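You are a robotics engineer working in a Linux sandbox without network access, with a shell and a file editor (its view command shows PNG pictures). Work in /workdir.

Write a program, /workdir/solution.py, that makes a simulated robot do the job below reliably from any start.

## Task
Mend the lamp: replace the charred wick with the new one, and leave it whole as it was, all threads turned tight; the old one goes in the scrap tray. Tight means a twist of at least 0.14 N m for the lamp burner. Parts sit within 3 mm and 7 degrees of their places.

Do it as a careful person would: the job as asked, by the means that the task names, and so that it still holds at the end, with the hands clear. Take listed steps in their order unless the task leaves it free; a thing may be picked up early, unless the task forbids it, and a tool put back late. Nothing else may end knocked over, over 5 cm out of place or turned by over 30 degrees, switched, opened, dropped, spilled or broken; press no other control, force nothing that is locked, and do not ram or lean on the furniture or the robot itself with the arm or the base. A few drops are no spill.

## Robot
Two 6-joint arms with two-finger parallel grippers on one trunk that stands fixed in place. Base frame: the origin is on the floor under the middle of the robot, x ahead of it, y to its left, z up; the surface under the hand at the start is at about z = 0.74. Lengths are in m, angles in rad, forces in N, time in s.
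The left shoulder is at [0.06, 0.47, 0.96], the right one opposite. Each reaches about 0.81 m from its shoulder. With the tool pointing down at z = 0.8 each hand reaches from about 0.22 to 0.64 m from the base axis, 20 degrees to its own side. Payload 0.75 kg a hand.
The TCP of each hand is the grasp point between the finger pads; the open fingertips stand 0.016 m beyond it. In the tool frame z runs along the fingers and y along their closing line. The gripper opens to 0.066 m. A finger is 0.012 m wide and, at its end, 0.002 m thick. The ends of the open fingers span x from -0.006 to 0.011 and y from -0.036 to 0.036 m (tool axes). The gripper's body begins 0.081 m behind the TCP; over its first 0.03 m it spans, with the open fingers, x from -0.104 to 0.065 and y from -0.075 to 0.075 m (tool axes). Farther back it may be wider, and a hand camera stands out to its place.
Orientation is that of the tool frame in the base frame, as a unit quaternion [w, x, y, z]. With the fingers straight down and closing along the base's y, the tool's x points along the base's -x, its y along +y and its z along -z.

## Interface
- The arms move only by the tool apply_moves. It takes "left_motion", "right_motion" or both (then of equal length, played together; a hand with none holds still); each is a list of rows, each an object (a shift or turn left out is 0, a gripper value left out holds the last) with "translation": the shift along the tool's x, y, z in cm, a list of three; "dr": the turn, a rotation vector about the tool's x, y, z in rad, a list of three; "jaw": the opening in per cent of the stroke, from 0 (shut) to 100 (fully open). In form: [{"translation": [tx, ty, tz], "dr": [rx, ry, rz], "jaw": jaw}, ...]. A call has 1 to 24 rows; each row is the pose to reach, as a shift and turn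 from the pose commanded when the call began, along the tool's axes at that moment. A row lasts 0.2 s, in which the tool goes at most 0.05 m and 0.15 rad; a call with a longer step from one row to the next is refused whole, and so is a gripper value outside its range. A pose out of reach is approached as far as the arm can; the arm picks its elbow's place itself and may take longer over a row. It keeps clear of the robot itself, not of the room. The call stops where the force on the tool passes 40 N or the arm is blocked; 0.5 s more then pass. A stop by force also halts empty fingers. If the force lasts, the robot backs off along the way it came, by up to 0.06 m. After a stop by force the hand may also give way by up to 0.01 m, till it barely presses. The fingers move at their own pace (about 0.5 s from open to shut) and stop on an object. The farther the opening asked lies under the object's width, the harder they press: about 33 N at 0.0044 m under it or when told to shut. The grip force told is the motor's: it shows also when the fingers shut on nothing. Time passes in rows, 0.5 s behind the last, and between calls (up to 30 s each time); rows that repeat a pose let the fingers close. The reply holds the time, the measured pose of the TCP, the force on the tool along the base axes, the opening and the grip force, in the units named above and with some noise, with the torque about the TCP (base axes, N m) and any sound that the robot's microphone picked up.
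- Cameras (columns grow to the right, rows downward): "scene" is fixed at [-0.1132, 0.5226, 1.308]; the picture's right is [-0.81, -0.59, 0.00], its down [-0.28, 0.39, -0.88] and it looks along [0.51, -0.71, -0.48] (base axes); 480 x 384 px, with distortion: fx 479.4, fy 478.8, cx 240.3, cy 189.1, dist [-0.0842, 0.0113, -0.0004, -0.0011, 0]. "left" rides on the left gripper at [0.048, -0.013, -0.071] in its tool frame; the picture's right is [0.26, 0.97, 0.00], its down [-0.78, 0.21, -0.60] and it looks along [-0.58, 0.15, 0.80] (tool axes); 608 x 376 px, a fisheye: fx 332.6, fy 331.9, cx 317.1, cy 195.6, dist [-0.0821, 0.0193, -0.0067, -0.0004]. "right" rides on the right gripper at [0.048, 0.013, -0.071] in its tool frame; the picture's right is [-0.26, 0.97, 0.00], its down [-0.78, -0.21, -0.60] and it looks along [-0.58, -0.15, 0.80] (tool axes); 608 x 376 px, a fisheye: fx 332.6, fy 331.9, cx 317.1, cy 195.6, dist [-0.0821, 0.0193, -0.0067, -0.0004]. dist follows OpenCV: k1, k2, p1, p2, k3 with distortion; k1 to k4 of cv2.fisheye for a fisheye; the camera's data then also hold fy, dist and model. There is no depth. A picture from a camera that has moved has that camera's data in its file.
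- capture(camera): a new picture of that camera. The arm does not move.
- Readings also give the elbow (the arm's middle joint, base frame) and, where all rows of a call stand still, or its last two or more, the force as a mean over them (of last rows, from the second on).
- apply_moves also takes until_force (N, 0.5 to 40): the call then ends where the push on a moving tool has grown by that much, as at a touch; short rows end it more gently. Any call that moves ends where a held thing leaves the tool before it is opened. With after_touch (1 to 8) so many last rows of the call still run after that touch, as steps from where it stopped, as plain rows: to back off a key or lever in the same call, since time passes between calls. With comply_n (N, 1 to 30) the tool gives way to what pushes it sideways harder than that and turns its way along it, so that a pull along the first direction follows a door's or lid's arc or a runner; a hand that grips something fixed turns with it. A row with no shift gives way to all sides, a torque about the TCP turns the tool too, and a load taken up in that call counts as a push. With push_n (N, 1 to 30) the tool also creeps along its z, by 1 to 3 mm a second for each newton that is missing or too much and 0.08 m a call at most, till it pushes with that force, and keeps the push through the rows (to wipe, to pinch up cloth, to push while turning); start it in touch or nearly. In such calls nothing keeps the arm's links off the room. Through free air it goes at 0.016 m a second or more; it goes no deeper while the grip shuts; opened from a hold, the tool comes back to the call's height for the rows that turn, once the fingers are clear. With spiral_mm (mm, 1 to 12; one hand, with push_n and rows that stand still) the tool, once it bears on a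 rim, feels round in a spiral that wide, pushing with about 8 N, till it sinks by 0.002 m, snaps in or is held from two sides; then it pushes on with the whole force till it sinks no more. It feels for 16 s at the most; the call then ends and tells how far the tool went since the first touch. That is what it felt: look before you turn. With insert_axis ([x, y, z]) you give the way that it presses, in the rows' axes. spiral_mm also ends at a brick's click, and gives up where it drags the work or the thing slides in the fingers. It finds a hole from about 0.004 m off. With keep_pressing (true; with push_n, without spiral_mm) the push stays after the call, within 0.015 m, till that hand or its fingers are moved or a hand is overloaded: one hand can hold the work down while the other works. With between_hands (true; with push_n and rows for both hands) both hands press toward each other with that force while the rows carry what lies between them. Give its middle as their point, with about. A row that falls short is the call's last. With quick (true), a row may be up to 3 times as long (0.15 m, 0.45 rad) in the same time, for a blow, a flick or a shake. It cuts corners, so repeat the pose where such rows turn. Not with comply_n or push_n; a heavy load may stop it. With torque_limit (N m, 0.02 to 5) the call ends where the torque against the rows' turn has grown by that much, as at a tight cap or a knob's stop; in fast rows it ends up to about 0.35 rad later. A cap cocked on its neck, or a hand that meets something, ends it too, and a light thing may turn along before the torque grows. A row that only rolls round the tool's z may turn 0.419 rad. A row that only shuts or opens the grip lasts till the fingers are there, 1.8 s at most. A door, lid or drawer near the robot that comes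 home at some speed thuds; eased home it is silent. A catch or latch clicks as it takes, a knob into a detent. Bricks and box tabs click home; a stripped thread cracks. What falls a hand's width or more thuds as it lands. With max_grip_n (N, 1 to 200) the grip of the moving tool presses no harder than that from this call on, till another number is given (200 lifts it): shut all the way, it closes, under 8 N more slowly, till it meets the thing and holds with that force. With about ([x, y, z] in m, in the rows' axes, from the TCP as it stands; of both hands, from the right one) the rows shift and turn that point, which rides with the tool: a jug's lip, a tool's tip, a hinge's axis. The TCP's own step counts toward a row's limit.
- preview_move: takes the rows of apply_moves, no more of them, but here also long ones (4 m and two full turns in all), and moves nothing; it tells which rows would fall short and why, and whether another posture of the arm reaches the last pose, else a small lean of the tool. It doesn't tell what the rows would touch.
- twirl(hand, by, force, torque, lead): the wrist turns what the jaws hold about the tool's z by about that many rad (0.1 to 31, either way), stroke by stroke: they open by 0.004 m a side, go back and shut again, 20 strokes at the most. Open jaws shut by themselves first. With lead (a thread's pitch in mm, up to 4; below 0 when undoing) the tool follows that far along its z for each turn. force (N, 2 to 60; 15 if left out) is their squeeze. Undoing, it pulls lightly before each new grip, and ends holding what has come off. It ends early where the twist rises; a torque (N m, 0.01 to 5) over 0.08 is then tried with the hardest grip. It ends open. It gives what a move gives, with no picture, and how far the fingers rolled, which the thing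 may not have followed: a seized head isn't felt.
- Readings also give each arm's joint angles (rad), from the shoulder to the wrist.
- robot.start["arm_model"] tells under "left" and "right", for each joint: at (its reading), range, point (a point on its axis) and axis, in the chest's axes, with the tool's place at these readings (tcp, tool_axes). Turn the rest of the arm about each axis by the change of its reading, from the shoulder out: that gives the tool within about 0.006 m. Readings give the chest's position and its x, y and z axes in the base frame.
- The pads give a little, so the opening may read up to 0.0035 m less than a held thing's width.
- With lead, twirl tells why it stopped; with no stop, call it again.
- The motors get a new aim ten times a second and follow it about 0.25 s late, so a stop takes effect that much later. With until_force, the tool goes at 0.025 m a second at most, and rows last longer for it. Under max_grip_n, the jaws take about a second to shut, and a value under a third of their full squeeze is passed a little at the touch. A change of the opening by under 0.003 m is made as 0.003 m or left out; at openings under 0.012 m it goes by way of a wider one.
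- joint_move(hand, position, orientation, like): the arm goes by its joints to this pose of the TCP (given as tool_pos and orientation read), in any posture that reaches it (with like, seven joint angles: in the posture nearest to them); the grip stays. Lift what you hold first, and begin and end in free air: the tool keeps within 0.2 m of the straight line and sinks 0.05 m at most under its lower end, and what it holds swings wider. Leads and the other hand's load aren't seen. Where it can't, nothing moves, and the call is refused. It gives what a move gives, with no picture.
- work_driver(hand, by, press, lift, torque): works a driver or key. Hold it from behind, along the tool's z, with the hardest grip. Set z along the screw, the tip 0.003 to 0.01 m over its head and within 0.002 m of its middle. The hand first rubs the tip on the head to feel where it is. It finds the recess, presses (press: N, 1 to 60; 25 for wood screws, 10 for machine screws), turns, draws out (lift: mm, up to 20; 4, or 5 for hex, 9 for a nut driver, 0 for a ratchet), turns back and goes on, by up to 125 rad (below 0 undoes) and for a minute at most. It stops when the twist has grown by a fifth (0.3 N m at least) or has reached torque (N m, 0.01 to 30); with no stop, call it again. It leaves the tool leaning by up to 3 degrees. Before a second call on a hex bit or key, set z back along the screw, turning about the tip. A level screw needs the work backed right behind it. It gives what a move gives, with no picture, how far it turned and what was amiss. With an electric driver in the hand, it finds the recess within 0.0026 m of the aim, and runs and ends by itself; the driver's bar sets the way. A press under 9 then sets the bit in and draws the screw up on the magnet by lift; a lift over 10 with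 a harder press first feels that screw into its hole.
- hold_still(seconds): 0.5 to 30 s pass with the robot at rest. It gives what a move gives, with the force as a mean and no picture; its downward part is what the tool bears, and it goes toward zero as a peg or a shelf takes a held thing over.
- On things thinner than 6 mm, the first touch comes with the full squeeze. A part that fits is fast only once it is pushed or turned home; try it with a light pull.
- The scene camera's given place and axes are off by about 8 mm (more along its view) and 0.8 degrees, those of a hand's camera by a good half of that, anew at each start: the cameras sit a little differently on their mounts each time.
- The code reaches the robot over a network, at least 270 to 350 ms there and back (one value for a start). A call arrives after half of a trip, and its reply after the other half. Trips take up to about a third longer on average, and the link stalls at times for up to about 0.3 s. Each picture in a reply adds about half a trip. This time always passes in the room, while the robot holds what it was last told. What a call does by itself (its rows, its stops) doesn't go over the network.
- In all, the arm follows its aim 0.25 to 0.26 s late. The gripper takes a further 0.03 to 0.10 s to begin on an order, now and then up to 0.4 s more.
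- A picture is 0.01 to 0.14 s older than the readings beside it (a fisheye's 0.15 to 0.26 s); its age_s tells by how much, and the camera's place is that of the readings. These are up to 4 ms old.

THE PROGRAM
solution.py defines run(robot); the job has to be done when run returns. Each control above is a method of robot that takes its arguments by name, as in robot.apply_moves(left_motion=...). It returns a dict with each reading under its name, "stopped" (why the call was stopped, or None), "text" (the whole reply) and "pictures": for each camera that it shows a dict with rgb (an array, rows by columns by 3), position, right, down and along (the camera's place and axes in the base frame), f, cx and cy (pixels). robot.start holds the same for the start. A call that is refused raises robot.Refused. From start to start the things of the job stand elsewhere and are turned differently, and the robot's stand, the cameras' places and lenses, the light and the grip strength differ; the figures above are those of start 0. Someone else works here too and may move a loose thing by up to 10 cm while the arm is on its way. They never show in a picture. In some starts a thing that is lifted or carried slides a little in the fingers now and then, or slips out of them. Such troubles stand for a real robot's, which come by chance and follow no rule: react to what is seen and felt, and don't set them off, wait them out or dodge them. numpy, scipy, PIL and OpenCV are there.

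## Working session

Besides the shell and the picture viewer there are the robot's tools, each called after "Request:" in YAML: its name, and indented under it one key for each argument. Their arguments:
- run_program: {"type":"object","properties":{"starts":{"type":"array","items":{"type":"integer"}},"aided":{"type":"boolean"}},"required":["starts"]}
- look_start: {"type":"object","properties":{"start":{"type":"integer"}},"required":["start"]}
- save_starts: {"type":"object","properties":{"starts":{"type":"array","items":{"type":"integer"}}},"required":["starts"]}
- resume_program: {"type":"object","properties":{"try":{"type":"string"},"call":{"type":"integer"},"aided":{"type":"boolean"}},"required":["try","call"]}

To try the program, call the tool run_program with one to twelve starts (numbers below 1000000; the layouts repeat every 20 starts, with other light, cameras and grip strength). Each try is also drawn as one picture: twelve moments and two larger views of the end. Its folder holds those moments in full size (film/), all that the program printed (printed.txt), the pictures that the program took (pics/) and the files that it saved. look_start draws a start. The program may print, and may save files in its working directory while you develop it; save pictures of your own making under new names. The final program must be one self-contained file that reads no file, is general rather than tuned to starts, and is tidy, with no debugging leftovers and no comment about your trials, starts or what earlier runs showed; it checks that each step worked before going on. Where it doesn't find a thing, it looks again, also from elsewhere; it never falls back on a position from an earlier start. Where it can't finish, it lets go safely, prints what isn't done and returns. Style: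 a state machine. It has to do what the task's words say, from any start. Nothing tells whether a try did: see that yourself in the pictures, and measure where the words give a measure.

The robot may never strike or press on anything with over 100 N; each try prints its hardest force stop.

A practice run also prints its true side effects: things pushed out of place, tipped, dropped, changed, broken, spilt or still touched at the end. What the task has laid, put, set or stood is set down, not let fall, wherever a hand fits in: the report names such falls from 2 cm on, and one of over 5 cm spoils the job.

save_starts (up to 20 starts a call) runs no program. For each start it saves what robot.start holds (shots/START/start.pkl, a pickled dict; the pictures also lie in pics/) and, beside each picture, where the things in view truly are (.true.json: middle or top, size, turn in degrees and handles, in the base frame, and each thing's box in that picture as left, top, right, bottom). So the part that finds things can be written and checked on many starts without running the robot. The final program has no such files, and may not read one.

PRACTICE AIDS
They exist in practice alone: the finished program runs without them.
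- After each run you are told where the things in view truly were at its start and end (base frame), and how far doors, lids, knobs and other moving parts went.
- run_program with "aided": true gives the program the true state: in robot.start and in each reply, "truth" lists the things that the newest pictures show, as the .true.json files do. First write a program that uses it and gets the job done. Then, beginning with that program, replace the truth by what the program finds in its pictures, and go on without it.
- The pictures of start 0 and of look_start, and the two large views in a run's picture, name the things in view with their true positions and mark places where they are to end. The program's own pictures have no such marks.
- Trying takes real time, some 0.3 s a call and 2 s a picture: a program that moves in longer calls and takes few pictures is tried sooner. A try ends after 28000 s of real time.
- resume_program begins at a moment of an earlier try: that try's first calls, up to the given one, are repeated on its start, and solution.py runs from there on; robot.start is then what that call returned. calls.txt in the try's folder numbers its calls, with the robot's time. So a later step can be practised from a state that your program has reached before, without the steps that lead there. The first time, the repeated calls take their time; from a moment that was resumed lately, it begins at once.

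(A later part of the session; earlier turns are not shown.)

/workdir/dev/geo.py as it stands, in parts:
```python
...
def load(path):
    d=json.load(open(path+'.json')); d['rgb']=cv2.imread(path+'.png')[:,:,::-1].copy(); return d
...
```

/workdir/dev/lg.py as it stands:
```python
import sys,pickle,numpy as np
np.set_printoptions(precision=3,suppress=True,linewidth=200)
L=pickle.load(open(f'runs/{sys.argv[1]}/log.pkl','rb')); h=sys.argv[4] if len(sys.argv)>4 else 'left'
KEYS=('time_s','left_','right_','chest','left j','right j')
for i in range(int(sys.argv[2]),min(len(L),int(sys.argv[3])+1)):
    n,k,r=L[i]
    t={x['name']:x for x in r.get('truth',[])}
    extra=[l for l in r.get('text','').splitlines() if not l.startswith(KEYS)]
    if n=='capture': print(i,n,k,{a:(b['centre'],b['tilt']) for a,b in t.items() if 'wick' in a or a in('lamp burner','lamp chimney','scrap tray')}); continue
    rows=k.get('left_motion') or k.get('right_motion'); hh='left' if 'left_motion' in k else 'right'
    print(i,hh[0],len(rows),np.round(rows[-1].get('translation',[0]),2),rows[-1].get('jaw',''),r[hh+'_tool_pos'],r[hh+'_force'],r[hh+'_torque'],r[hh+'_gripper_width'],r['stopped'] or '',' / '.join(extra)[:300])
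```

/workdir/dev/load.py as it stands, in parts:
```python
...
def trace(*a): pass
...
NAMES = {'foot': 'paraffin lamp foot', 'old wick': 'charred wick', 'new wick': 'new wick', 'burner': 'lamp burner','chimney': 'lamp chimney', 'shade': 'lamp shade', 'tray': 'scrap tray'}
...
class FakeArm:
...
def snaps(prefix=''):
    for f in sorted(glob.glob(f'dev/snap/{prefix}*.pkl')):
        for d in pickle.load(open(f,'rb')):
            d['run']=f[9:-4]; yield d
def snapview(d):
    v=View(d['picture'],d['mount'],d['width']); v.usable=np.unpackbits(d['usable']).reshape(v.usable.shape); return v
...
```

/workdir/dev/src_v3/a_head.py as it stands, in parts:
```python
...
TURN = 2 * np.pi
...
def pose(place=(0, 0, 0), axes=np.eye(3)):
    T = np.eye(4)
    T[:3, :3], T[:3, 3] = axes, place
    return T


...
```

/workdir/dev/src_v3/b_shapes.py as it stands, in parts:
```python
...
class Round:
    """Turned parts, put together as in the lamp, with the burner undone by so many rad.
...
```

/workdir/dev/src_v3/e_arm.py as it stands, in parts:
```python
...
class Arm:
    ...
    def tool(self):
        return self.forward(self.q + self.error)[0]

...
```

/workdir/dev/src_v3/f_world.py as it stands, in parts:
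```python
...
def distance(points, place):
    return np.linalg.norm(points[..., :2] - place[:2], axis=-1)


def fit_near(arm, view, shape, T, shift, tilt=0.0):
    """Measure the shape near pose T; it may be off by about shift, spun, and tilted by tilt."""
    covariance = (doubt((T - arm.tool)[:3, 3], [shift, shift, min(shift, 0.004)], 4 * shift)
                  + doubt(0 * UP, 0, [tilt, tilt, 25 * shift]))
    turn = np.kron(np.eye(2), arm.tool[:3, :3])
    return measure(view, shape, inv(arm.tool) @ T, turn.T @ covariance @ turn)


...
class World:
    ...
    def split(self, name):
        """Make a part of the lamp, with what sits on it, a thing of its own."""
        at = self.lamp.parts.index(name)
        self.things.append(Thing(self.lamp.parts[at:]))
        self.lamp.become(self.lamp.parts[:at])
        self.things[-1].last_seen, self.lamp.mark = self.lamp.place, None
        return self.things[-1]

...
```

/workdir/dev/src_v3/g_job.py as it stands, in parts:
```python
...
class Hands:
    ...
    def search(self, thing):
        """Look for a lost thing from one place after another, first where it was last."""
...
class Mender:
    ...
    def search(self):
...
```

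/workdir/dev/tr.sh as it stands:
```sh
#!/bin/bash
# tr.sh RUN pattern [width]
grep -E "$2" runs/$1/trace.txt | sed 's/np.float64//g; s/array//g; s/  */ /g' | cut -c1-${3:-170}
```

```bash
cd /workdir && dev/tr.sh 019_start37 '.' 220 | awk '$1>=100 && $1<=135' ; dev/tr.sh 019_start33 '.' 220 | grep -B22 -A14 "TROUBLE the new wick"
```

```text
100 176 lifted burner foot [360. 71. 740.] y-89.0 t0 | old [0. 1. 0.] t0 | bur [-1. 1. 37.] t1 y-172.0
101 176 in hand burner 0.296 10 [-0.91 0.31 28.78] [ 1.21 -0.25] moved [-0.12 0.08 0.03] w 0.05
101 176 STATE set_aside
101 176 put down burner [0.28 0.16 0.74] yaw 0.0
103 180 in hand burner 0.304 1 [-0.93 0.32 28.76] [ 1.26 -0.28] moved [-0.01 0.01 -0.01] w 0.05
105 183 lower 5.0 height 2.892 off [ 0.23 -0.32 0.93] lift 1.9 foot [360. 71. 740.] y-89.0 t0 | old [0. 1. 0.] t0
106 184 lower 3.0 height -0.856 off [ 0.05 -0.03 0.18] lift 1.9 foot [360. 71. 740.] y-89.0 t0 | old [0. 1. 0.] t0
107 185 lower 3.0 height -1.207 off [ 0.07 -0.04 2.84] lift 11.6 foot [360. 71. 740.] y-89.0 t0 | old [0. 1. 0.] t0
108 186 lower 3.0 height -2.218 off [ 0.48 -0.83 4.92] lift 12.6 foot [360. 71. 740.] y-89.0 t0 | old [0. 1. 0.] t0
109 187 lower 3.0 height -5.41 off [ 0.75 -1.46 4.81] lift 11.4 foot [360. 71. 740.] y-89.0 t0 | old [0. 1. 0.] t0
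110 188 lower 3.0 height -7.872 off [ 0.71 -1.26 5.35] lift 12.1 foot [360. 71. 740.] y-89.0 t0 | old [0. 1. 0.] t0
111 190 lower 3.0 height -10.588 off [ 0.91 -1.39 5.64] lift 13.4 foot [360. 71. 740.] y-89.0 t0 | old [0. 1. 0.] t0
112 191 lower 3.0 height -13.286 off [ 1.05 -1.26 5.94] lift 13.6 foot [360. 71. 740.] y-89.0 t0 | old [0. 1. 0.] t0
112 191 TROUBLE nothing bears the burner foot [360. 71. 740.] y-89.0 t0 | old [0. 1. 0.] t0 foot [360. 71. 740.] t0 | old wick [360. 72. 802.] t0 | new wick [239. 38. 740.] t0 | burner [273. 164. 740.] t0 | chimney [445.
112 191 STATE recover
112 191 STATE set_aside
112 191 put down burner [0.28 0.16 0.74] yaw 0.0
114 193 in hand burner 0.274 10 [ 0.33 0.33 16.67] [ 1.36 -0.31] moved [ 1.26 0.01 -12.09] w 0.048
116 198 lower 5.0 height 2.984 off [ 1.16 -2.58 1.06] lift 1.8 foot [360. 71. 740.] y-89.0 t0 | old [0. 1. 0.] t0
117 199 lower 3.0 height 0.148 off [ 1.14 -2.61 1.24] lift 2.9 foot [360. 71. 740.] y-89.0 t0 | old [0. 1. 0.] t0
118 200 lower 3.0 height -1.05 off [ 1.43 -2.86 3.05] lift 6.3 foot [360. 71. 740.] y-89.0 t0 | old [0. 1. 0.] t0
119 201 lower 3.0 height -1.035 off [ 1.5 -2.93 6.07] lift 14.5 foot [360. 71. 740.] y-89.0 t0 | old [0. 1. 0.] t0
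123 204 seen l burner 0.362 498 moved [-1.85 1.98] res [ 0.09 -0.12 -0.66] [-0.04 0.17] err [ 0.72 -2.99] mark 5
123 204 STATE scrap_old_wick
129 219 seen r foot 0.331 729 moved [1.05 1.17] res [ 0.08 -0.03 0.11] [-0.23 0.02] err [ 1.12 -3.44] mark 6
129 219 pick old wick right pitch, yaw [0.22 0. ] of [ 0.22 -1.6 ]
132 224 settle [1.55 0.59 1.14]
134 227 settle [-0.24 -0.05 2.18]
135 227 seen r foot 0.355 590 moved [-0.38 -0.06] res [0.11 0.02 0.15] [-0.17 0.02] err [ 0.73 -3.5 ] mark 6
135 227 hover miss [-0.44 0.14 1.81] [-0.15 -0.2 0.37]
533 894 hover miss [-0.15 1.06 -2.14] [-0.17 0.09 -0.33]
535 897 settle [ 0.33 0.42 -0.16]
536 897 seen l new wick 0.416 250 moved [-0.41 0.57] res [-0.35 0.58 0.39] [ 0.13 -0.06] err [ 1.48 -1.05] mark 21
536 897 hover miss [ 0.6 -0.11 -0.21] [-0.25 -0.12 -0.46]
539 903 closed new wick 0.02 [ 1.46 -1.08 0.95] [ 1.49 -0.88 0.75] lift 0.5 foot [460. 71. 740.] y-89.0 t0
540 905 lifted new wick foot [460. 71. 740.] y-89.0 t0
541 905 in hand new wick 0.401 1 [ 3.85 0.11 26.51] [-6.44 -0.08] moved [0.4 1.03 0.01] w 0.02
544 911 in hand new wick 0.339 1 [ 3.83 0.14 26.52] [-6.47 -0.15] moved [-0.02 0.04 0.01] w 0.02
544 911 seen l foot 0.337 452 moved [ 0.33 -0.76] res [-0.08 -0.01 0.27] [ 0.07 -0.01] err [ 1.36 -0.54] mark 22
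547 916 settle [-1.25 0.71 -0.54]
549 919 settle [-1.01 -1.14 -0.1 ]
551 922 settle [ 0.88 -0.93 -0.2 ]
553 925 settle [0.95 0.53 2.28]
555 928 settle [1.46 1.2 0.47]
557 930 settle [-1.87 -0.28 0.38]
559 933 settle [-0.31 -0.04 -1.81]
560 933 in hand new wick 0.36 1 [ 3.88 0.14 26.51] [-6.55 -0.13] moved [ 0.05 -0.01 -0.02] w 0.02
560 933 seen l foot 0.425 286 moved [-0.32 0.09] res [ 0.02 -0.1 -0.13] [-0.05 0.21] err [ 1.04 -0.45] mark 22
560 933 hover miss [-0.08 -0.14 -1.66] [-0.35 -0.2 0.47]
560 933 insert new wick yaw 0.0 foot [460. 71. 740.] y-89.0 t0 | new [ 0. 0. 33.] t0
561 935 lower 10.0 height 90.849 off [ 1.66 -1.05 3.82] lift 6.5 foot [460. 71. 740.] y-89.0 t0 | new [ 2. -2. 28.] t3
562 938 lower 24.0 height 74.181 off [ 2.74 -2.33 11.35] lift 12.8 foot [460. 71. 740.] y-89.0 t0 | new [ 1. -1. 15.] t7
563 940 TROUBLE the new wick does not go into its seat foot [460. 71. 740.] y-89.0 t0 | new [-1. 1. 43.] t8 foot [460. 71. 740.] t0 | old wick [ 340. -272. 744.] t0 | new wick [459. 72. 845.] t8 | burner [343. 18. 740.] 
563 940 STATE recover
563 940 STATE fit_new_wick
566 944 in hand new wick 0.302 1 [ 7.92 0.18 20.79] [-13.97 -0.11] moved [ 4.04 0.04 -5.72] w 0.019
566 944 seen l foot 0.331 471 moved [-0.3 0.21] res [-0.01 0.03 -0.02] [ 0.03 -0.07] err [ 0.74 -0.24] mark 23
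569 950 settle [ 0.31 -1.3 1.21]
571 952 settle [0.85 1.24 0.16]
573 955 settle [-0.53 -0.39 -0.56]
575 958 settle [-0.15 -0.7 -0.53]
577 961 settle [-1.16 -0.2 1.99]
579 964 settle [ 0.52 0.14 -0.98]
580 964 in hand new wick 0.37 1 [ 8.06 0.15 20.92] [-14.89 -0.13] moved [ 0.14 -0.02 0.13] w 0.019
580 964 seen l foot 0.428 297 moved [ 0.42 -0.05] res [ 0.19 -0.1 0.19] [-0.17 0.17] err [ 1.16 -0.29] mark 23
580 964 hover miss [ 0.07 0.12 -1.11] [-0.74 -0.32 0.51]
580 964 insert new wick yaw 0.0 foot [460. 71. 740.] y-89.0 t0 | new [ 0. 0. 33.] t0
```

```bash
cd /workdir && grep -h "left the tool" runs/004_start7/printed.txt runs/013_start14/printed.txt | cut -c1-250; grep -B8 -A3 "left the tool" runs/013_start14/printed.txt | cut -c1-200; python3 dev/lg.py 015_start16 114 126 | cut -c1-330; ls runs/019_start30 runs/019_start30/film; sed -n 108,118p runs/019_start30/calls.txt | cut -c1-250
```

```text
rel          t=298.7 l p=[0.4063 0.1236 0.8721] z=[-0.0186  0.0229 -0.9996] yaw=-45.3 F=[3.2, -3.5, 1.0] T=[0.05, 0.08, 0.04] w=0.0 g=4.9 stop=stopped in row 7 (left hand): the held thing left the tool; the commanded pose is now the measured one
240 382   stopped: stopped in row 1 (left hand): the held thing left the tool; the commanded pose is now the measured one
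230 361   turn -2.498 twist -0.25 lift 3.7 73.375 foot [360. 170. 740.] y-90.0 t0 | new [0. 1. 0.] t0 | bur [0. 0. 0.] t0 y-176.0
231 362   unload 0.5
234 369 closed 0.05 lift 4.1 foot [360. 170. 740.] y-90.0 t0 | new [0. 1. 0.] t0 | bur [0. 0. 0.] t0 y-176.0
235 371   press 6.0 sank 2.94 short [-0.88  2.16 -0.3 ] lift 5.6 foot [360. 170. 740.] y-90.0 t0 | new [0. 1. 0.] t0 | bur [0. 0. 0.] t0 y-176.0
236 374   turn 2.016 twist -0.405 lift 1.1 67.409 foot [360. 170. 740.] y-90.0 t0 | new [0. 1. 0.] t0 | bur [0. 0. 0.] t0 y174.0
237 376   turn 1.518 twist -0.427 lift 0.2 67.647 foot [359. 170. 740.] y-92.0 t0 | new [0. 1. 0.] t0 | bur [0. 0. 0.] t0 y170.0
238 378   turn 1.009 twist -0.213 lift -0.3 67.644 foot [347. 168. 740.] y-103.0 t0 | new [1. 1. 0.] t0 | bur [0. 0. 0.] t0 y158.0
239 381   turn 0.501 twist -0.03 lift -1.3 69.259 foot [333. 180. 740.] y-106.0 t0 | new [1. 0. 0.] t0 | bur [0. 0. 0.] t0 y155.0
240 382   stopped: stopped in row 1 (left hand): the held thing left the tool; the commanded pose is now the measured one
240 382   turn 0.496 twist 0.053 lift -2.0 69.925 foot [332. 182. 740.] y-105.0 t0 | new [0. 0. 0.] t0 | bur [0. 0. 0.] t0 y156.0
241 383   unload -4.4
244 386   not seen foot 0.028
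114 l 4 [0]  [0.3558, 0.0639, 0.8235] [0.8, -0.2, 3.2] [0.1, 0.04, -0.14] 0.0497  head pan, tilt: [-0.037, 0.801]
115 l 4 [0]  [0.3556, 0.064, 0.8235] [-3.3, 4.5, 2.2] [-0.17, -0.01, -0.09] 0.0497  head pan, tilt: [-0.037, 0.801]
116 l 4 [0]  [0.3555, 0.0639, 0.8235] [-4.3, 4.7, 1.6] [-0.2, 0.0, -0.07] 0.0497  head pan, tilt: [-0.037, 0.801]
117 l 9 [0]  [0.3577, 0.0626, 0.8242] [-1.3, 4.0, 1.4] [-0.14, -0.16, -0.11] 0.0497  head pan, tilt: [-0.037, 0.801]
118 l 3 [-0.85 -0.02 -2.89]  [0.3572, 0.0633, 0.8365] [0.6, 0.9, -5.5] [-0.05, -0.1, -0.12] 0.0497  head pan, tilt: [-0.037, 0.801]
119 capture {'camera': 'left'} {'new wick': ([0.369, -0.185, 0.756], 0), 'lamp chimney': ([0.457, 0.199, 0.803], 0), 'lamp burner': ([0.36, 0.073, 0.828], 0), 'charred wick': ([0.36, 0.072, 0.818], 0), 'scrap tray': ([0.331, -0.078, 0.751], 0)}
120 l 4 [-0.11 -0.01 -2.31]  [0.3569, 0.0634, 0.859] [0.5, -0.7, -5.0] [-0.04, -0.04, -0.04] 0.0497  head pan, tilt: [-0.037, 0.801]
121 capture {'camera': 'left'} {'new wick': ([0.369, -0.185, 0.756], 0), 'lamp chimney': ([0.457, 0.199, 0.803], 0), 'lamp burner': ([0.36, 0.073, 0.85], 0), 'charred wick': ([0.36, 0.072, 0.818], 0), 'scrap tray': ([0.331, -0.078, 0.751], 0)}
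122 l 9 [13.87 -0.68  6.59]  [0.2777, 0.1602, 0.8743] [-1.6, 2.3, -1.2] [-0.02, -0.02, 0.02] 0.0055 stopped in row 7 (left hand): the held thing left the tool; the commanded pose is now the measured one head pan, tilt: [-0.037, 0.801] / stopped in row 7 (left hand): the held thing left the tool; the commanded pose is now the mea
123 l 1 [-0.01 -0.   -0.2 ]  [0.278, 0.1605, 0.8743] [0.8, 0.5, -2.5] [-0.1, 0.0, -0.05] 0.0  head pan, tilt: [-0.037, 0.801]
124 l 1 [0] 24.242424242424242 [0.2784, 0.1609, 0.8746] [0.4, -0.3, -1.0] [-0.09, -0.04, -0.02] 0.0161  head pan, tilt: [-0.037, 0.801]
125 l 9 [  3.73  -1.58 -17.57]  [0.2435, 0.1877, 1.0489] [5.0, -5.5, 3.0] [0.11, 0.01, 0.07] 0.0161  head pan, tilt: [-0.037, 0.801]
126 l 3 [-0.05  1.61  2.85]  [0.2539, 0.1924, 1.0261] [-0.5, -0.7, 3.6] [0.02, 0.08, 0.02] 0.0161  head pan, tilt: [-0.037, 0.801]
runs/019_start30:
calls.txt
film
film.png
log.pkl
pics
printed.txt
room111.png
room33.png
solution.py
trace.txt

runs/019_start30/film:
00_0s.png
01_30s.png
02_54s.png
03_83s.png
04_105s.png
05_133s.png
06_169s.png
07_218s.png
08_282s.png
09_381s.png
10_499s.png
11_604s.png
108 189.1 s apply_moves
109 189.4 s capture
110 191.3 s apply_moves
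111 191.7 s capture
112 195.3 s apply_moves
113 196.5 s apply_moves
114 197.7 s apply_moves
115 199.2 s apply_moves
116 200.4 s apply_moves
117 204.2 s apply_moves
118 205.6 s apply_moves
```

```bash
cd /workdir && for s in 24 25 29 31 32 33 37 39; do echo "== $s"; dev/tr.sh 019_start$s 'closed burner' 400 | head -1 | sed 's/.*foot/foot/; s/| old.*| bur/ bur/; s/| chi.*//'; dev/tr.sh 019_start$s 'snug|  turn|idle' 400 | tail -13 | sed 's/stopped in row.*measured one/STOP/; s/| new.*| bur/ bur/; s/foot \[[^]]*\]/foot/' | cut -c1-130; done
```

```text
== 24
foot [360. 120. 740.] y-90.0 t0  bur [0. 0. 0.] t0 y-90.0
322 510 turn -1.037 None twist -0.189 lift 7.3 sag 2.766 foot y-90.0 t0  bur [0. 0. 1.] t0 y98.0
323 512 turn -1.537 None twist -0.137 lift 6.9 sag 2.572 foot y-90.0 t0  bur [0. 0. 1.] t0 y70.0
324 514 turn -2.037 None twist -0.187 lift 8.3 sag 2.417 foot y-90.0 t0  bur [0. 0. 1.] t0 y42.0
328 521 idle twist 0.034
339 537 turn 1.957 None twist -0.109 lift 8.0 sag 3.562 foot y-90.0 t0  bur [0. 0. 1.] t0 y11.0
340 539 turn 1.457 None twist -0.164 lift 10.2 sag 3.396 foot y-90.0 t0  bur [0. 0. 1.] t0 y-18.0
341 541 turn 0.957 None twist -0.094 lift 6.5 sag 3.17 foot y-90.0 t0  bur [0. 0. 1.] t0 y-47.0
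342 543 turn 0.457 None twist -0.155 lift 8.7 sag 3.029 foot y-90.0 t0  bur [0. 0. 0.] t0 y-76.0
343 545 turn -0.043 None twist -0.17 lift 8.2 sag 2.92 foot y-90.0 t0  bur [0. 0. 0.] t0 y-104.0
344 547 turn -0.543 None twist -0.14 lift 6.6 sag 2.79 foot y-90.0 t0  bur [0. 0. 0.] t0 y-133.0
345 549 turn -1.043 None twist -0.348 lift 6.2 sag 2.693 foot y-90.0 t0  bur [0. 0. 0.] t0 y-161.0
346 551 snug -1.083 -0.011 twist -0.361 foot y-90.0 t0  bur [0. 0. 0.] t0 y-163.0
347 552 snug -1.123 -0.02 twist -0.569 foot y-90.0 t0  bur [0. 0. 0.] t0 y-165.0
== 25
foot [460. 70. 740.] y-90.0 t0  bur [0. 0. 0.] t0 y-90.0
383 640 turn -0.988 None twist -0.113 lift 5.8 sag 3.731 foot y-89.0 t0  bur [0. 0. 1.] t0 y101.0
384 642 turn -1.488 None twist -0.132 lift 8.9 sag 3.574 foot y-89.0 t0  bur [0. 0. 1.] t0 y73.0
385 644 turn -1.988 None twist -0.112 lift 5.7 sag 3.436 foot y-89.0 t0  bur [0. 0. 1.] t0 y44.0
386 646 turn -2.488 None twist -0.107 lift 8.0 sag 2.936 foot y-89.0 t0  bur [0. 0. 1.] t0 y15.0
390 653 idle twist 0.062
401 670 turn 2.013 None twist -0.124 lift 10.5 sag 4.581 foot y-89.0 t0  bur [0. 0. 1.] t0 y-11.0
402 672 turn 1.513 None twist -0.116 lift 7.4 sag 4.407 foot y-89.0 t0  bur [0. 0. 0.] t0 y-40.0
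403 674 turn 1.013 None twist -0.091 lift 8.1 sag 4.086 foot y-89.0 t0  bur [0. 0. 0.] t0 y-69.0
404 676 turn 0.513 None twist -0.128 lift 8.0 sag 3.986 foot y-89.0 t0  bur [0. 0. 0.] t0 y-97.0
405 679 turn 0.013 None twist -0.276 lift 6.5 sag 3.641 foot y-89.0 t0  bur [0. 0. 0.] t0 y-124.0
406 680 turn -0.202 STOP twist 0.316 lift -0.4 sag 0.0 foot y-90.0 t0  bur [0. 0. 0.] t0 y-133.0
408 683 snug -0.242 -0.034 twist -0.438 foot y-90.0 t0  bur [0. 0. 0.] t0 y-134.0
409 684 snug -0.282 -0.041 twist -0.714 foot y-90.0 t0  bur [0. 0. 0.] t0 y-134.0
== 29
foot [410. 170. 740.] y-90.0 t0  bur [0. 0. 0.] t0 y-90.0
374 592 turn -1.529 None twist -0.13 lift 11.5 sag 3.185 foot y-90.0 t0  bur [0. 0. 1.] t0 y69.0
375 594 turn -2.029 None twist -0.109 lift 10.6 sag 3.068 foot y-90.0 t0  bur [0. 0. 1.] t0 y40.0
379 602 idle twist 0.055
388 615 turn 1.971 None twist -0.093 lift 9.7 sag 4.522 foot y-90.0 t0  bur [0. 0. 1.] t0 y12.0
389 617 turn 1.471 None twist -0.118 lift 9.9 sag 4.161 foot y-90.0 t0  bur [0. 0. 1.] t0 y-16.0
390 619 turn 0.971 None twist -0.127 lift 7.3 sag 4.236 foot y-90.0 t0  bur [0. 0. 1.] t0 y-45.0
391 621 turn 0.471 None twist -0.067 lift 10.7 sag 4.066 foot y-90.0 t0  bur [0. 0. 0.] t0 y-74.0
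392 624 turn -0.029 None twist -0.128 lift 7.0 sag 3.358 foot y-90.0 t0  bur [0. 0. 0.] t0 y-102.0
393 626 turn -0.529 None twist -0.084 lift 6.3 sag 3.167 foot y-90.0 t0  bur [0. 0. 0.] t0 y-130.0
394 628 turn -1.029 None twist -0.286 lift 9.0 sag 2.459 foot y-90.0 t0  bur [0. 0. 0.] t0 y-156.0
395 630 turn -1.262 STOP twist 0.354 lift -0.5 sag 0.0 foot y-91.0 t0  bur [0. 0. 0.] t0 y-166.0
397 632 snug -1.302 -0.03 twist -0.274 foot y-91.0 t0  bur [0. 0. 0.] t0 y-167.0
398 634 snug -1.342 -0.049 twist -0.673 foot y-91.0 t0  bur [0. 0. 0.] t0 y-168.0
== 31
foot [410. 220. 740.] y-90.0 t0  bur [0. 0. 0.] t0 y-90.0
343 534 turn -0.49 None twist -0.096 lift 10.2 sag 3.707 foot y-89.0 t0  bur [0. 0. 1.] t0 y82.0
344 536 turn -0.99 None twist -0.187 lift 11.6 sag 3.373 foot y-89.0 t0  bur [0. 0. 1.] t0 y54.0
345 538 turn -1.49 None twist -0.189 lift 7.7 sag 3.174 foot y-89.0 t0  bur [0. 0. 1.] t0 y25.0
346 540 turn -1.99 None twist -0.164 lift 9.4 sag 2.809 foot y-89.0 t0  bur [0. 0. 1.] t0 y-3.0
347 542 turn -2.49 None twist -0.182 lift 8.6 sag 2.712 foot y-89.0 t0  bur [0. 0. 1.] t0 y-32.0
351 550 idle twist 0.064
366 572 turn 2.012 None twist -0.219 lift 10.7 sag 4.599 foot y-89.0 t0  bur [0. 0. 1.] t0 y-61.0
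367 574 turn 1.512 None twist -0.215 lift 10.5 sag 4.363 foot y-89.0 t0  bur [0. 0. 0.] t0 y-89.0
368 576 turn 1.012 None twist -0.185 lift 8.2 sag 4.243 foot y-89.0 t0  bur [0. 0. 0.] t0 y-118.0
369 578 turn 0.512 None twist -0.163 lift 10.4 sag 4.024 foot y-89.0 t0  bur [0. 0. 0.] t0 y-147.0
370 581 turn 0.012 None twist -0.393 lift 7.6 sag 3.667 foot y-89.0 t0  bur [0. 0. 0.] t0 y-175.0
371 582 snug -0.028 -0.02 twist -0.448 foot y-89.0 t0  bur [0. 0. 0.] t0 y-177.0
372 584 snug -0.068 -0.019 twist -0.464 foot y-89.0 t0  bur [0. 0. 0.] t0 y-179.0
== 32
foot [410. 120. 740.] y-90.0 t0  bur [0. 0. 0.] t0 y-90.0
413 631 turn -1.488 None twist -0.211 lift 8.0 sag 3.297 foot y-89.0 t0  bur [0. 0. 1.] t0 y32.0
414 633 turn -1.988 None twist -0.206 lift 9.9 sag 2.998 foot y-89.0 t0  bur [1. 0. 1.] t0 y4.0
415 635 turn -2.488 None twist -0.129 lift 9.7 sag 2.679 foot y-89.0 t0  bur [0. 0. 1.] t0 y-25.0
419 642 idle twist 0.131
430 658 turn 2.015 None twist -0.136 lift 11.5 sag 4.746 foot y-89.0 t0  bur [0. 0. 1.] t0 y-53.0
431 660 turn 1.515 None twist -0.171 lift 11.6 sag 4.551 foot y-89.0 t0  bur [0. 0. 0.] t0 y-81.0
432 662 turn 1.015 None twist -0.184 lift 12.5 sag 4.226 foot y-89.0 t0  bur [0. 0. 0.] t0 y-110.0
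433 664 turn 0.515 None twist -0.237 lift 11.7 sag 4.112 foot y-89.0 t0  bur [0. 0. 0.] t0 y-138.0
434 666 turn 0.015 None twist -0.408 lift 12.0 sag 3.958 foot y-89.0 t0  bur [0. 0. 0.] t0 y-166.0
435 667 snug -0.025 -0.02 twist -0.371 foot y-89.0 t0  bur [0. 0. 0.] t0 y-169.0
436 669 snug -0.065 -0.02 twist -0.422 foot y-89.0 t0  bur [0. 0. 0.] t0 y-171.0
437 670 snug -0.105 -0.014 twist -0.396 foot y-89.0 t0  bur [0. 0. 0.] t0 y-174.0
438 672 snug -0.145 -0.019 twist -0.57 foot y-89.0 t0  bur [0. 0. 0.] t0 y-176.0
== 33
foot [460. 70. 740.] y-90.0 t0  bur [0. 0. 0.] t0 y-90.0
700 1150 turn -2.041 None twist -0.047 lift 7.9 sag 2.857 foot y-89.0 t0  bur [0. 0. 1.] t0 y44.0
704 1159 idle twist 0.1
715 1175 turn 1.957 None twist -0.129 lift 9.8 sag 4.561 foot y-89.0 t0  bur [0. 0. 1.] t0 y16.0
716 1177 turn 1.457 None twist -0.163 lift 8.9 sag 4.454 foot y-89.0 t0  bur [0. 0. 1.] t0 y-13.0
717 1180 turn 0.957 None twist -0.13 lift 10.7 sag 4.202 foot y-89.0 t0  bur [0. 0. 1.] t0 y-42.0
718 1182 turn 0.457 None twist -0.114 lift 8.0 sag 4.048 foot y-89.0 t0  bur [0. 0. 0.] t0 y-70.0
719 1184 turn -0.043 None twist -0.147 lift 8.6 sag 3.807 foot y-89.0 t0  bur [0. 0. 0.] t0 y-99.0
720 1186 turn -0.543 None twist -0.145 lift 6.1 sag 3.639 foot y-89.0 t0  bur [0. 0. 0.] t0 y-128.0
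721 1188 turn -1.043 None twist -0.339 lift 9.7 sag 3.323 foot y-89.0 t0  bur [0. 0. 0.] t0 y-156.0
722 1190 snug -1.083 -0.017 twist -0.389 foot y-89.0 t0  bur [0. 0. 0.] t0 y-158.0
723 1191 snug -1.123 -0.018 twist -0.368 foot y-89.0 t0  bur [0. 0. 0.] t0 y-161.0
724 1193 snug -1.163 -0.016 twist -0.302 foot y-89.0 t0  bur [0. 0. 0.] t0 y-163.0
725 1194 snug -1.203 -0.028 twist -0.669 foot y-89.0 t0  bur [ 0. -1. 0.] t0 y-164.0
== 37
foot [360. 70. 740.] y-90.0 t0  bur [0. 0. 0.] t0 y-90.0
271 434 turn -1.511 None twist -0.152 lift 8.2 sag 3.152 foot y-89.0 t0  bur [0. 0. 1.] t0 y58.0
272 436 turn -2.011 None twist -0.181 lift 10.2 sag 2.924 foot y-89.0 t0  bur [0. 0. 1.] t0 y30.0
276 443 idle twist 0.102
289 460 turn 1.985 None twist -0.131 lift 8.4 sag 4.716 foot y-89.0 t0  bur [0. 0. 1.] t0 y2.0
290 462 turn 1.485 None twist -0.15 lift 11.6 sag 4.551 foot y-89.0 t0  bur [0. 0. 1.] t0 y-26.0
291 464 turn 0.985 None twist -0.147 lift 11.1 sag 4.538 foot y-89.0 t0  bur [0. 0. 1.] t0 y-55.0
292 466 turn 0.485 None twist -0.157 lift 10.4 sag 4.384 foot y-89.0 t0  bur [0. 0. 1.] t0 y-83.0
293 468 turn -0.015 None twist -0.159 lift 8.7 sag 4.156 foot y-89.0 t0  bur [0. 0. 0.] t0 y-112.0
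294 470 turn -0.515 None twist -0.11 lift 8.9 sag 3.936 foot y-89.0 t0  bur [0. 0. 0.] t0 y-141.0
295 472 turn -1.015 None twist -0.167 lift 7.8 sag 3.695 foot y-89.0 t0  bur [0. 0. 0.] t0 y-169.0
296 474 turn -1.44 STOP twist 0.352 lift 0.2 sag 0.0 foot y-89.0 t0  bur [0. 0. 0.] t0 y170.0
298 476 snug -1.48 -0.028 twist -0.348 foot y-89.0 t0  bur [0. 0. 0.] t0 y169.0
299 478 snug -1.52 -0.036 twist -0.726 foot y-89.0 t0  bur [0. 0. 0.] t0 y169.0
== 39
foot [460. 220. 740.] y-90.0 t0  bur [0. 0. 0.] t0 y-90.0
303 492 turn -0.434 None twist -0.125 lift 9.0 sag 3.699 foot y-88.0 t0  bur [0. 0. 1.] t0 y75.0
304 494 turn -0.934 None twist -0.187 lift 8.3 sag 3.534 foot y-88.0 t0  bur [0. 0. 1.] t0 y46.0
305 496 turn -1.434 None twist -0.159 lift 9.0 sag 3.139 foot y-88.0 t0  bur [0. 0. 1.] t0 y17.0
306 498 turn -1.934 None twist -0.194 lift 8.2 sag 3.004 foot y-88.0 t0  bur [0. 0. 1.] t0 y-11.0
307 500 turn -2.434 None twist -0.183 lift 7.3 sag 2.833 foot y-88.0 t0  bur [0. 0. 1.] t0 y-40.0
311 508 idle twist 0.138
322 524 turn 2.062 None twist -0.166 lift 8.9 sag 4.406 foot y-88.0 t0  bur [0. 0. 1.] t0 y-67.0
323 526 turn 1.562 None twist -0.121 lift 8.8 sag 4.424 foot y-88.0 t0  bur [0. 0. 0.] t0 y-96.0
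324 528 turn 1.062 None twist -0.102 lift 6.3 sag 4.158 foot y-88.0 t0  bur [0. 0. 0.] t0 y-124.0
325 530 turn 0.562 None twist -0.134 lift 7.4 sag 4.177 foot y-88.0 t0  bur [0. 0. 0.] t0 y-153.0
326 532 turn 0.062 None twist -0.263 lift 8.1 sag 3.831 foot y-88.0 t0  bur [0. 0. 0.] t0 y-178.0
327 534 turn -0.183 STOP twist 0.296 lift 1.5 sag 0.0 foot y-89.0 t0  bur [0. 0. 0.] t0 y171.0
329 537 snug -0.223 -0.04 twist -0.595 foot y-89.0 t0  bur [0. 0. 0.] t0 y171.0
```

```bash
cd /workdir && python3 - <<'EOF'
import pickle,glob,collections,re
for f in sorted(glob.glob('runs/01[5-9]*/log.pkl')):
    L=pickle.load(open(f,'rb')); out=[]
    for i,(n,k,r) in enumerate(L):
        for l in r.get('text','').splitlines():
            if re.search('sound|heard|click|thud|crack|microphone',l): out.append((i,l[:90]))
    print(f,out[:6])
print(L[5][2].keys()); print(L[5][2]['text'])
EOF
```

```text
runs/015_start16/log.pkl []
runs/016_start1/log.pkl []
runs/016_start15/log.pkl []
runs/016_start16/log.pkl []
runs/016_start8/log.pkl []
runs/018_start2/log.pkl []
runs/018_start23/log.pkl []
runs/019_start24/log.pkl []
runs/019_start25/log.pkl []
runs/019_start29/log.pkl []
runs/019_start30/log.pkl []
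runs/019_start31/log.pkl []
runs/019_start32/log.pkl []
runs/019_start33/log.pkl []
runs/019_start37/log.pkl []
runs/019_start38/log.pkl []
runs/019_start39/log.pkl []
dict_keys(['stopped', 'text', 'time_s', 'left_tool_pos', 'left_orientation', 'left_force', 'left_torque', 'left_gripper_width', 'left_finger_force', 'left_joint angles', 'left_elbow', 'right_tool_pos', 'right_orientation', 'right_force', 'right_torque', 'right_gripper_width', 'right_finger_force', 'right_joint angles', 'right_elbow', "right joints allow a turn about the tool's z of", 'chest position', 'chest axes', 'truth', 'pictures'])
time_s: 22.3
left_tool_pos: [0.35, 0.3983, 1.036]
left_orientation: [-0.006, 0.097, 0.995, -0.018]
left_force: [0.2, -0.4, 1.9]
left_torque: [-0.02, 0.08, -0.04]
left_gripper_width: 0.066
left_finger_force: 0.0
left_joint angles: [0.218, -0.19, 0.0, 1.861, 0.037, 1.48, 0.017]
left_elbow: [0.0622, 0.47, 1.266]
right_tool_pos: [0.2956, -0.0813, 1.0461]
right_orientation: [0.004, -0.49, 0.871, 0.018]
right_force: [-5.7, -8.8, -3.8]
right_torque: [0.12, -0.04, -0.06]
right_gripper_width: 0.066
right_finger_force: 0.1
right_joint angles: [1.014, 0.318, 0.0, 1.189, 0.028, 1.613, -0.01]
right_elbow: [0.1401, -0.3422, 1.2261]
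right joints allow a turn about the tool's z of: [2.967, -2.967]
chest position: [-0.0001, -0.0001, 0.9599]
chest axes: [[1.0, 0.0, 0.0], [0.0, 1.0, 0.0], [0.0, 0.0, 1.0]]
```

```bash
cd /workdir && python3 - <<'EOF'
import re,glob,collections,numpy as np
S=collections.defaultdict(list)
for f in sorted(glob.glob('runs/01[89]*/trace.txt')):
    for l in open(f):
        m=re.search(r'in hand (.*?) (0\.\d+)',l)
        if m: S['hand '+m[1]].append((float(m[2]),f[9:-10],l.split()[0]))
        m=re.search(r' seen [lr] (.*?) (0\.\d+)',l)
        if m: S['seen '+m[1]].append((float(m[2]),f[9:-10],l.split()[0]))
        m=re.search(r'not seen (.*?) (0\.\d+)',l)
        if m: S['NOT '+m[1]].append((float(m[2]),f[9:-10],l.split()[0]))
        m=re.search(r'seating (.*?) (0\.\d+) (0\.\d+)',l)
        if m: S['seat '+m[1]].append((float(m[2]),f[9:-10],l.split()[0]))
for k in sorted(S):
    v=sorted(S[k]); print(k,len(v),'median',v[len(v)//2][0],v[:5])
EOF
grep -h "END" runs/015_start16/*.txt | tail -1; python3 dev/lg.py 015_start16 127 130 | cut -c1-330
```

```text
NOT burner 1 median 0.007 [(0.007, 'start25', '268')]
NOT new wick 1 median 0.226 [(0.226, 'start33', '11')]
NOT tray 31 median 0.397 [(0.269, 'start38', '166'), (0.29, 'start38', '315'), (0.301, 'start38', '242'), (0.302, 'start38', '276'), (0.31, 'start38', '263')]
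hand burner 70 median 0.315 [(0.264, 'start37', '99'), (0.266, 'start38', '109'), (0.269, 'start33', '626'), (0.272, 'start33', '126'), (0.274, 'start37', '114')]
hand chimney 58 median 0.376 [(0.234, 'start38', '36'), (0.285, 'start32', '464'), (0.291, 'start39', '34'), (0.3, 'start39', '348'), (0.305, 'start37', '325')]
hand new wick 40 median 0.391 [(0.276, 'start37', '176'), (0.302, 'start33', '566'), (0.314, 'start39', '199'), (0.332, 'start37', '183'), (0.334, 'start39', '205')]
hand old wick 156 median 0.412 [(0.261, 'start37', '140'), (0.264, 'start37', '142'), (0.289, 'start38', '136'), (0.306, 'start38', '166'), (0.326, 'start38', '235')]
seat burner 20 median 0.331 [(0.254, 'start33', '729'), (0.275, 'start39', '254'), (0.278, 'start37', '303'), (0.282, 'start39', '333'), (0.296, 'start33', '642')]
seat chimney 10 median 0.496 [(0.424, 'start39', '369'), (0.441, 'start37', '357'), (0.443, 'start33', '805'), (0.474, 'start2', '339'), (0.483, 'start29', '448')]
seat new wick 10 median 0.432 [(0.337, 'start33', '588'), (0.34, 'start37', '191'), (0.413, 'start23', '214'), (0.413, 'start39', '213'), (0.427, 'start29', '280')]
seen burner 35 median 0.367 [(0.307, 'start25', '295'), (0.308, 'start38', '121'), (0.314, 'start33', '592'), (0.315, 'start37', '195'), (0.317, 'start25', '292')]
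seen chimney 32 median 0.405 [(0.354, 'start38', '44'), (0.368, 'start33', '733'), (0.37, 'start37', '307'), (0.376, 'start2', '309'), (0.378, 'start33', '745')]
seen foot 315 median 0.392 [(0.265, 'start29', '7'), (0.279, 'start33', '11'), (0.287, 'start25', '7'), (0.296, 'start37', '303'), (0.297, 'start37', '325')]
seen new wick 79 median 0.493 [(0.248, 'start29', '0'), (0.289, 'start25', '11'), (0.305, 'start37', '14'), (0.326, 'start25', '0'), (0.329, 'start39', '11')]
seen old wick 57 median 0.548 [(0.452, 'start38', '230'), (0.47, 'start38', '301'), (0.473, 'start29', '196'), (0.473, 'start37', '159'), (0.476, 'start38', '198')]
seen tray 115 median 0.683 [(0.458, 'start33', '350'), (0.462, 'start38', '141'), (0.464, 'start38', '162'), (0.472, 'start39', '4'), (0.481, 'start38', '330')]
494 884 END foot [361.  72. 740.] y-89.0 t0 | old [-1.  0.  0.] t0 foot [361.  72. 740.] t0 | old wick [360.  72. 802.] t0 | new wick [ 369. -185.  740.] t0 | burner [233. 130. 740.] t0 | chimney [457. 199. 740.] t0 | shade [456. 199. 790.] t0 | tray [331. -78. 740.] t0
127 capture {'camera': 'left'} {'new wick': ([0.369, -0.185, 0.756], 0), 'lamp chimney': ([0.457, 0.199, 0.803], 0), 'lamp burner': ([0.233, 0.13, 0.756], 0), 'charred wick': ([0.36, 0.072, 0.818], 0), 'scrap tray': ([0.331, -0.078, 0.751], 0)}
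128 l 6 [-9.37 -1.76 -2.03]  [0.2963, 0.1131, 1.0449] [-3.6, 8.4, -3.5] [-0.06, -0.11, -0.07] 0.0161  head pan, tilt: [-0.037, 0.801]
129 l 3 [0.34 1.87 2.37]  [0.3072, 0.1189, 1.0253] [0.0, -1.2, 2.3] [0.02, 0.07, -0.02] 0.0161  head pan, tilt: [-0.037, 0.801]
130 capture {'camera': 'left'} {'new wick': ([0.369, -0.185, 0.756], 0), 'lamp chimney': ([0.457, 0.199, 0.803], 0), 'lamp burner': ([0.233, 0.13, 0.756], 0), 'charred wick': ([0.36, 0.072, 0.818], 0), 'scrap tray': ([0.331, -0.078, 0.751], 0)}
```

```bash
cd /workdir && cat > dev/t5.py <<'EOF'
exec(open('dev/load.py').read())
import collections
rng=np.random.default_rng(1); R=collections.defaultdict(list); W=collections.defaultdict(list)
for n,d in enumerate(snaps('019')):
    if n%2!=int(sys.argv[1]) or rng.random()<0.4: continue
    v=snapview(d); a=FakeArm(d)
    for name,(P,parts,undone) in d['things'].items():
        if P is None or name=='tray' or NAMES[name] not in d['truth']: continue
        if distance(a.tool[:3,3],P[:3,3])>0.06 or a.tool[2,3]>0.97: continue
        if d['load']=='chimney': continue
        sh=Round(parts,undone); key=name+str(len(parts))
        for k in range(2):
            t=rng.uniform(0,TURN); off=rng.uniform(0.012,0.05)*np.array([np.cos(t),np.sin(t),0])
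            f=fit_near(a,v,sh,pose(off)@P,(0.008,0.003)[k]); e=distance((a.tool@f.pose)[:3,3],P[:3,3])
            (W if e>0.004 else R)[key].append(round(f.support,2))
for k in sorted(W): print(k,'wrong',len(W[k]),np.array(sorted(W[k])[::-1][:8]),'right',len(R[k]),np.array(sorted(R[k])[:4]))
EOF
export OMP_NUM_THREADS=1 OPENBLAS_NUM_THREADS=1; python3 dev/t5.py 0 > /tmp/a0 & python3 dev/t5.py 1; wait; cat /tmp/a0
```

```text
burner1 wrong 18 [0.11 0.09 0.09 0.06 0.06 0.06 0.04 0.04] right 4 [0.12 0.18 0.25 0.45]
chimney2 wrong 17 [0.05 0.04 0.03 0.03 0.03 0.03 0.03 0.03] right 7 [0.36 0.39 0.39 0.39]
foot1 wrong 16 [0.09 0.09 0.06 0.05 0.04 0.04 0.04 0.04] right 6 [0.31 0.43 0.46 0.49]
foot2 wrong 21 [0.08 0.06 0.06 0.05 0.05 0.04 0.03 0.03] right 11 [0.3  0.31 0.34 0.36]
foot3 wrong 55 [0.07 0.07 0.06 0.06 0.06 0.05 0.05 0.05] right 13 [0.08 0.12 0.23 0.26]
foot5 wrong 2 [0.03 0.02] right 4 [0.47 0.47 0.47 0.47]
new wick1 wrong 21 [0.07 0.04 0.04 0.04 0.04 0.03 0.03 0.03] right 5 [0.48 0.54 0.55 0.55]
old wick1 wrong 31 [0.16 0.08 0.05 0.05 0.05 0.05 0.05 0.05] right 3 [0.51 0.54 0.58]
burner1 wrong 18 [0.21 0.18 0.18 0.11 0.08 0.07 0.06 0.05] right 2 [0.38 0.39]
chimney2 wrong 11 [0.07 0.06 0.04 0.03 0.03 0.03 0.03 0.02] right 3 [0.41 0.43 0.43]
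foot1 wrong 15 [0.35 0.08 0.05 0.04 0.04 0.04 0.03 0.03] right 7 [0.31 0.33 0.34 0.34]
foot2 wrong 32 [0.08 0.06 0.05 0.05 0.05 0.04 0.04 0.04] right 16 [0.2  0.25 0.29 0.32]
foot3 wrong 47 [0.06 0.06 0.06 0.06 0.06 0.06 0.06 0.06] right 13 [0.21 0.27 0.31 0.33]
foot5 wrong 4 [0.03 0.03 0.02 0.02] right 2 [0.46 0.47]
new wick1 wrong 11 [0.05 0.03 0.03 0.03 0.02 0.02 0.02 0.01] right 3 [0.38 0.47 0.56]
old wick1 wrong 21 [0.1  0.07 0.07 0.06 0.05 0.04 0.04 0.04] right 5 [0.47 0.47 0.49 0.55]
```

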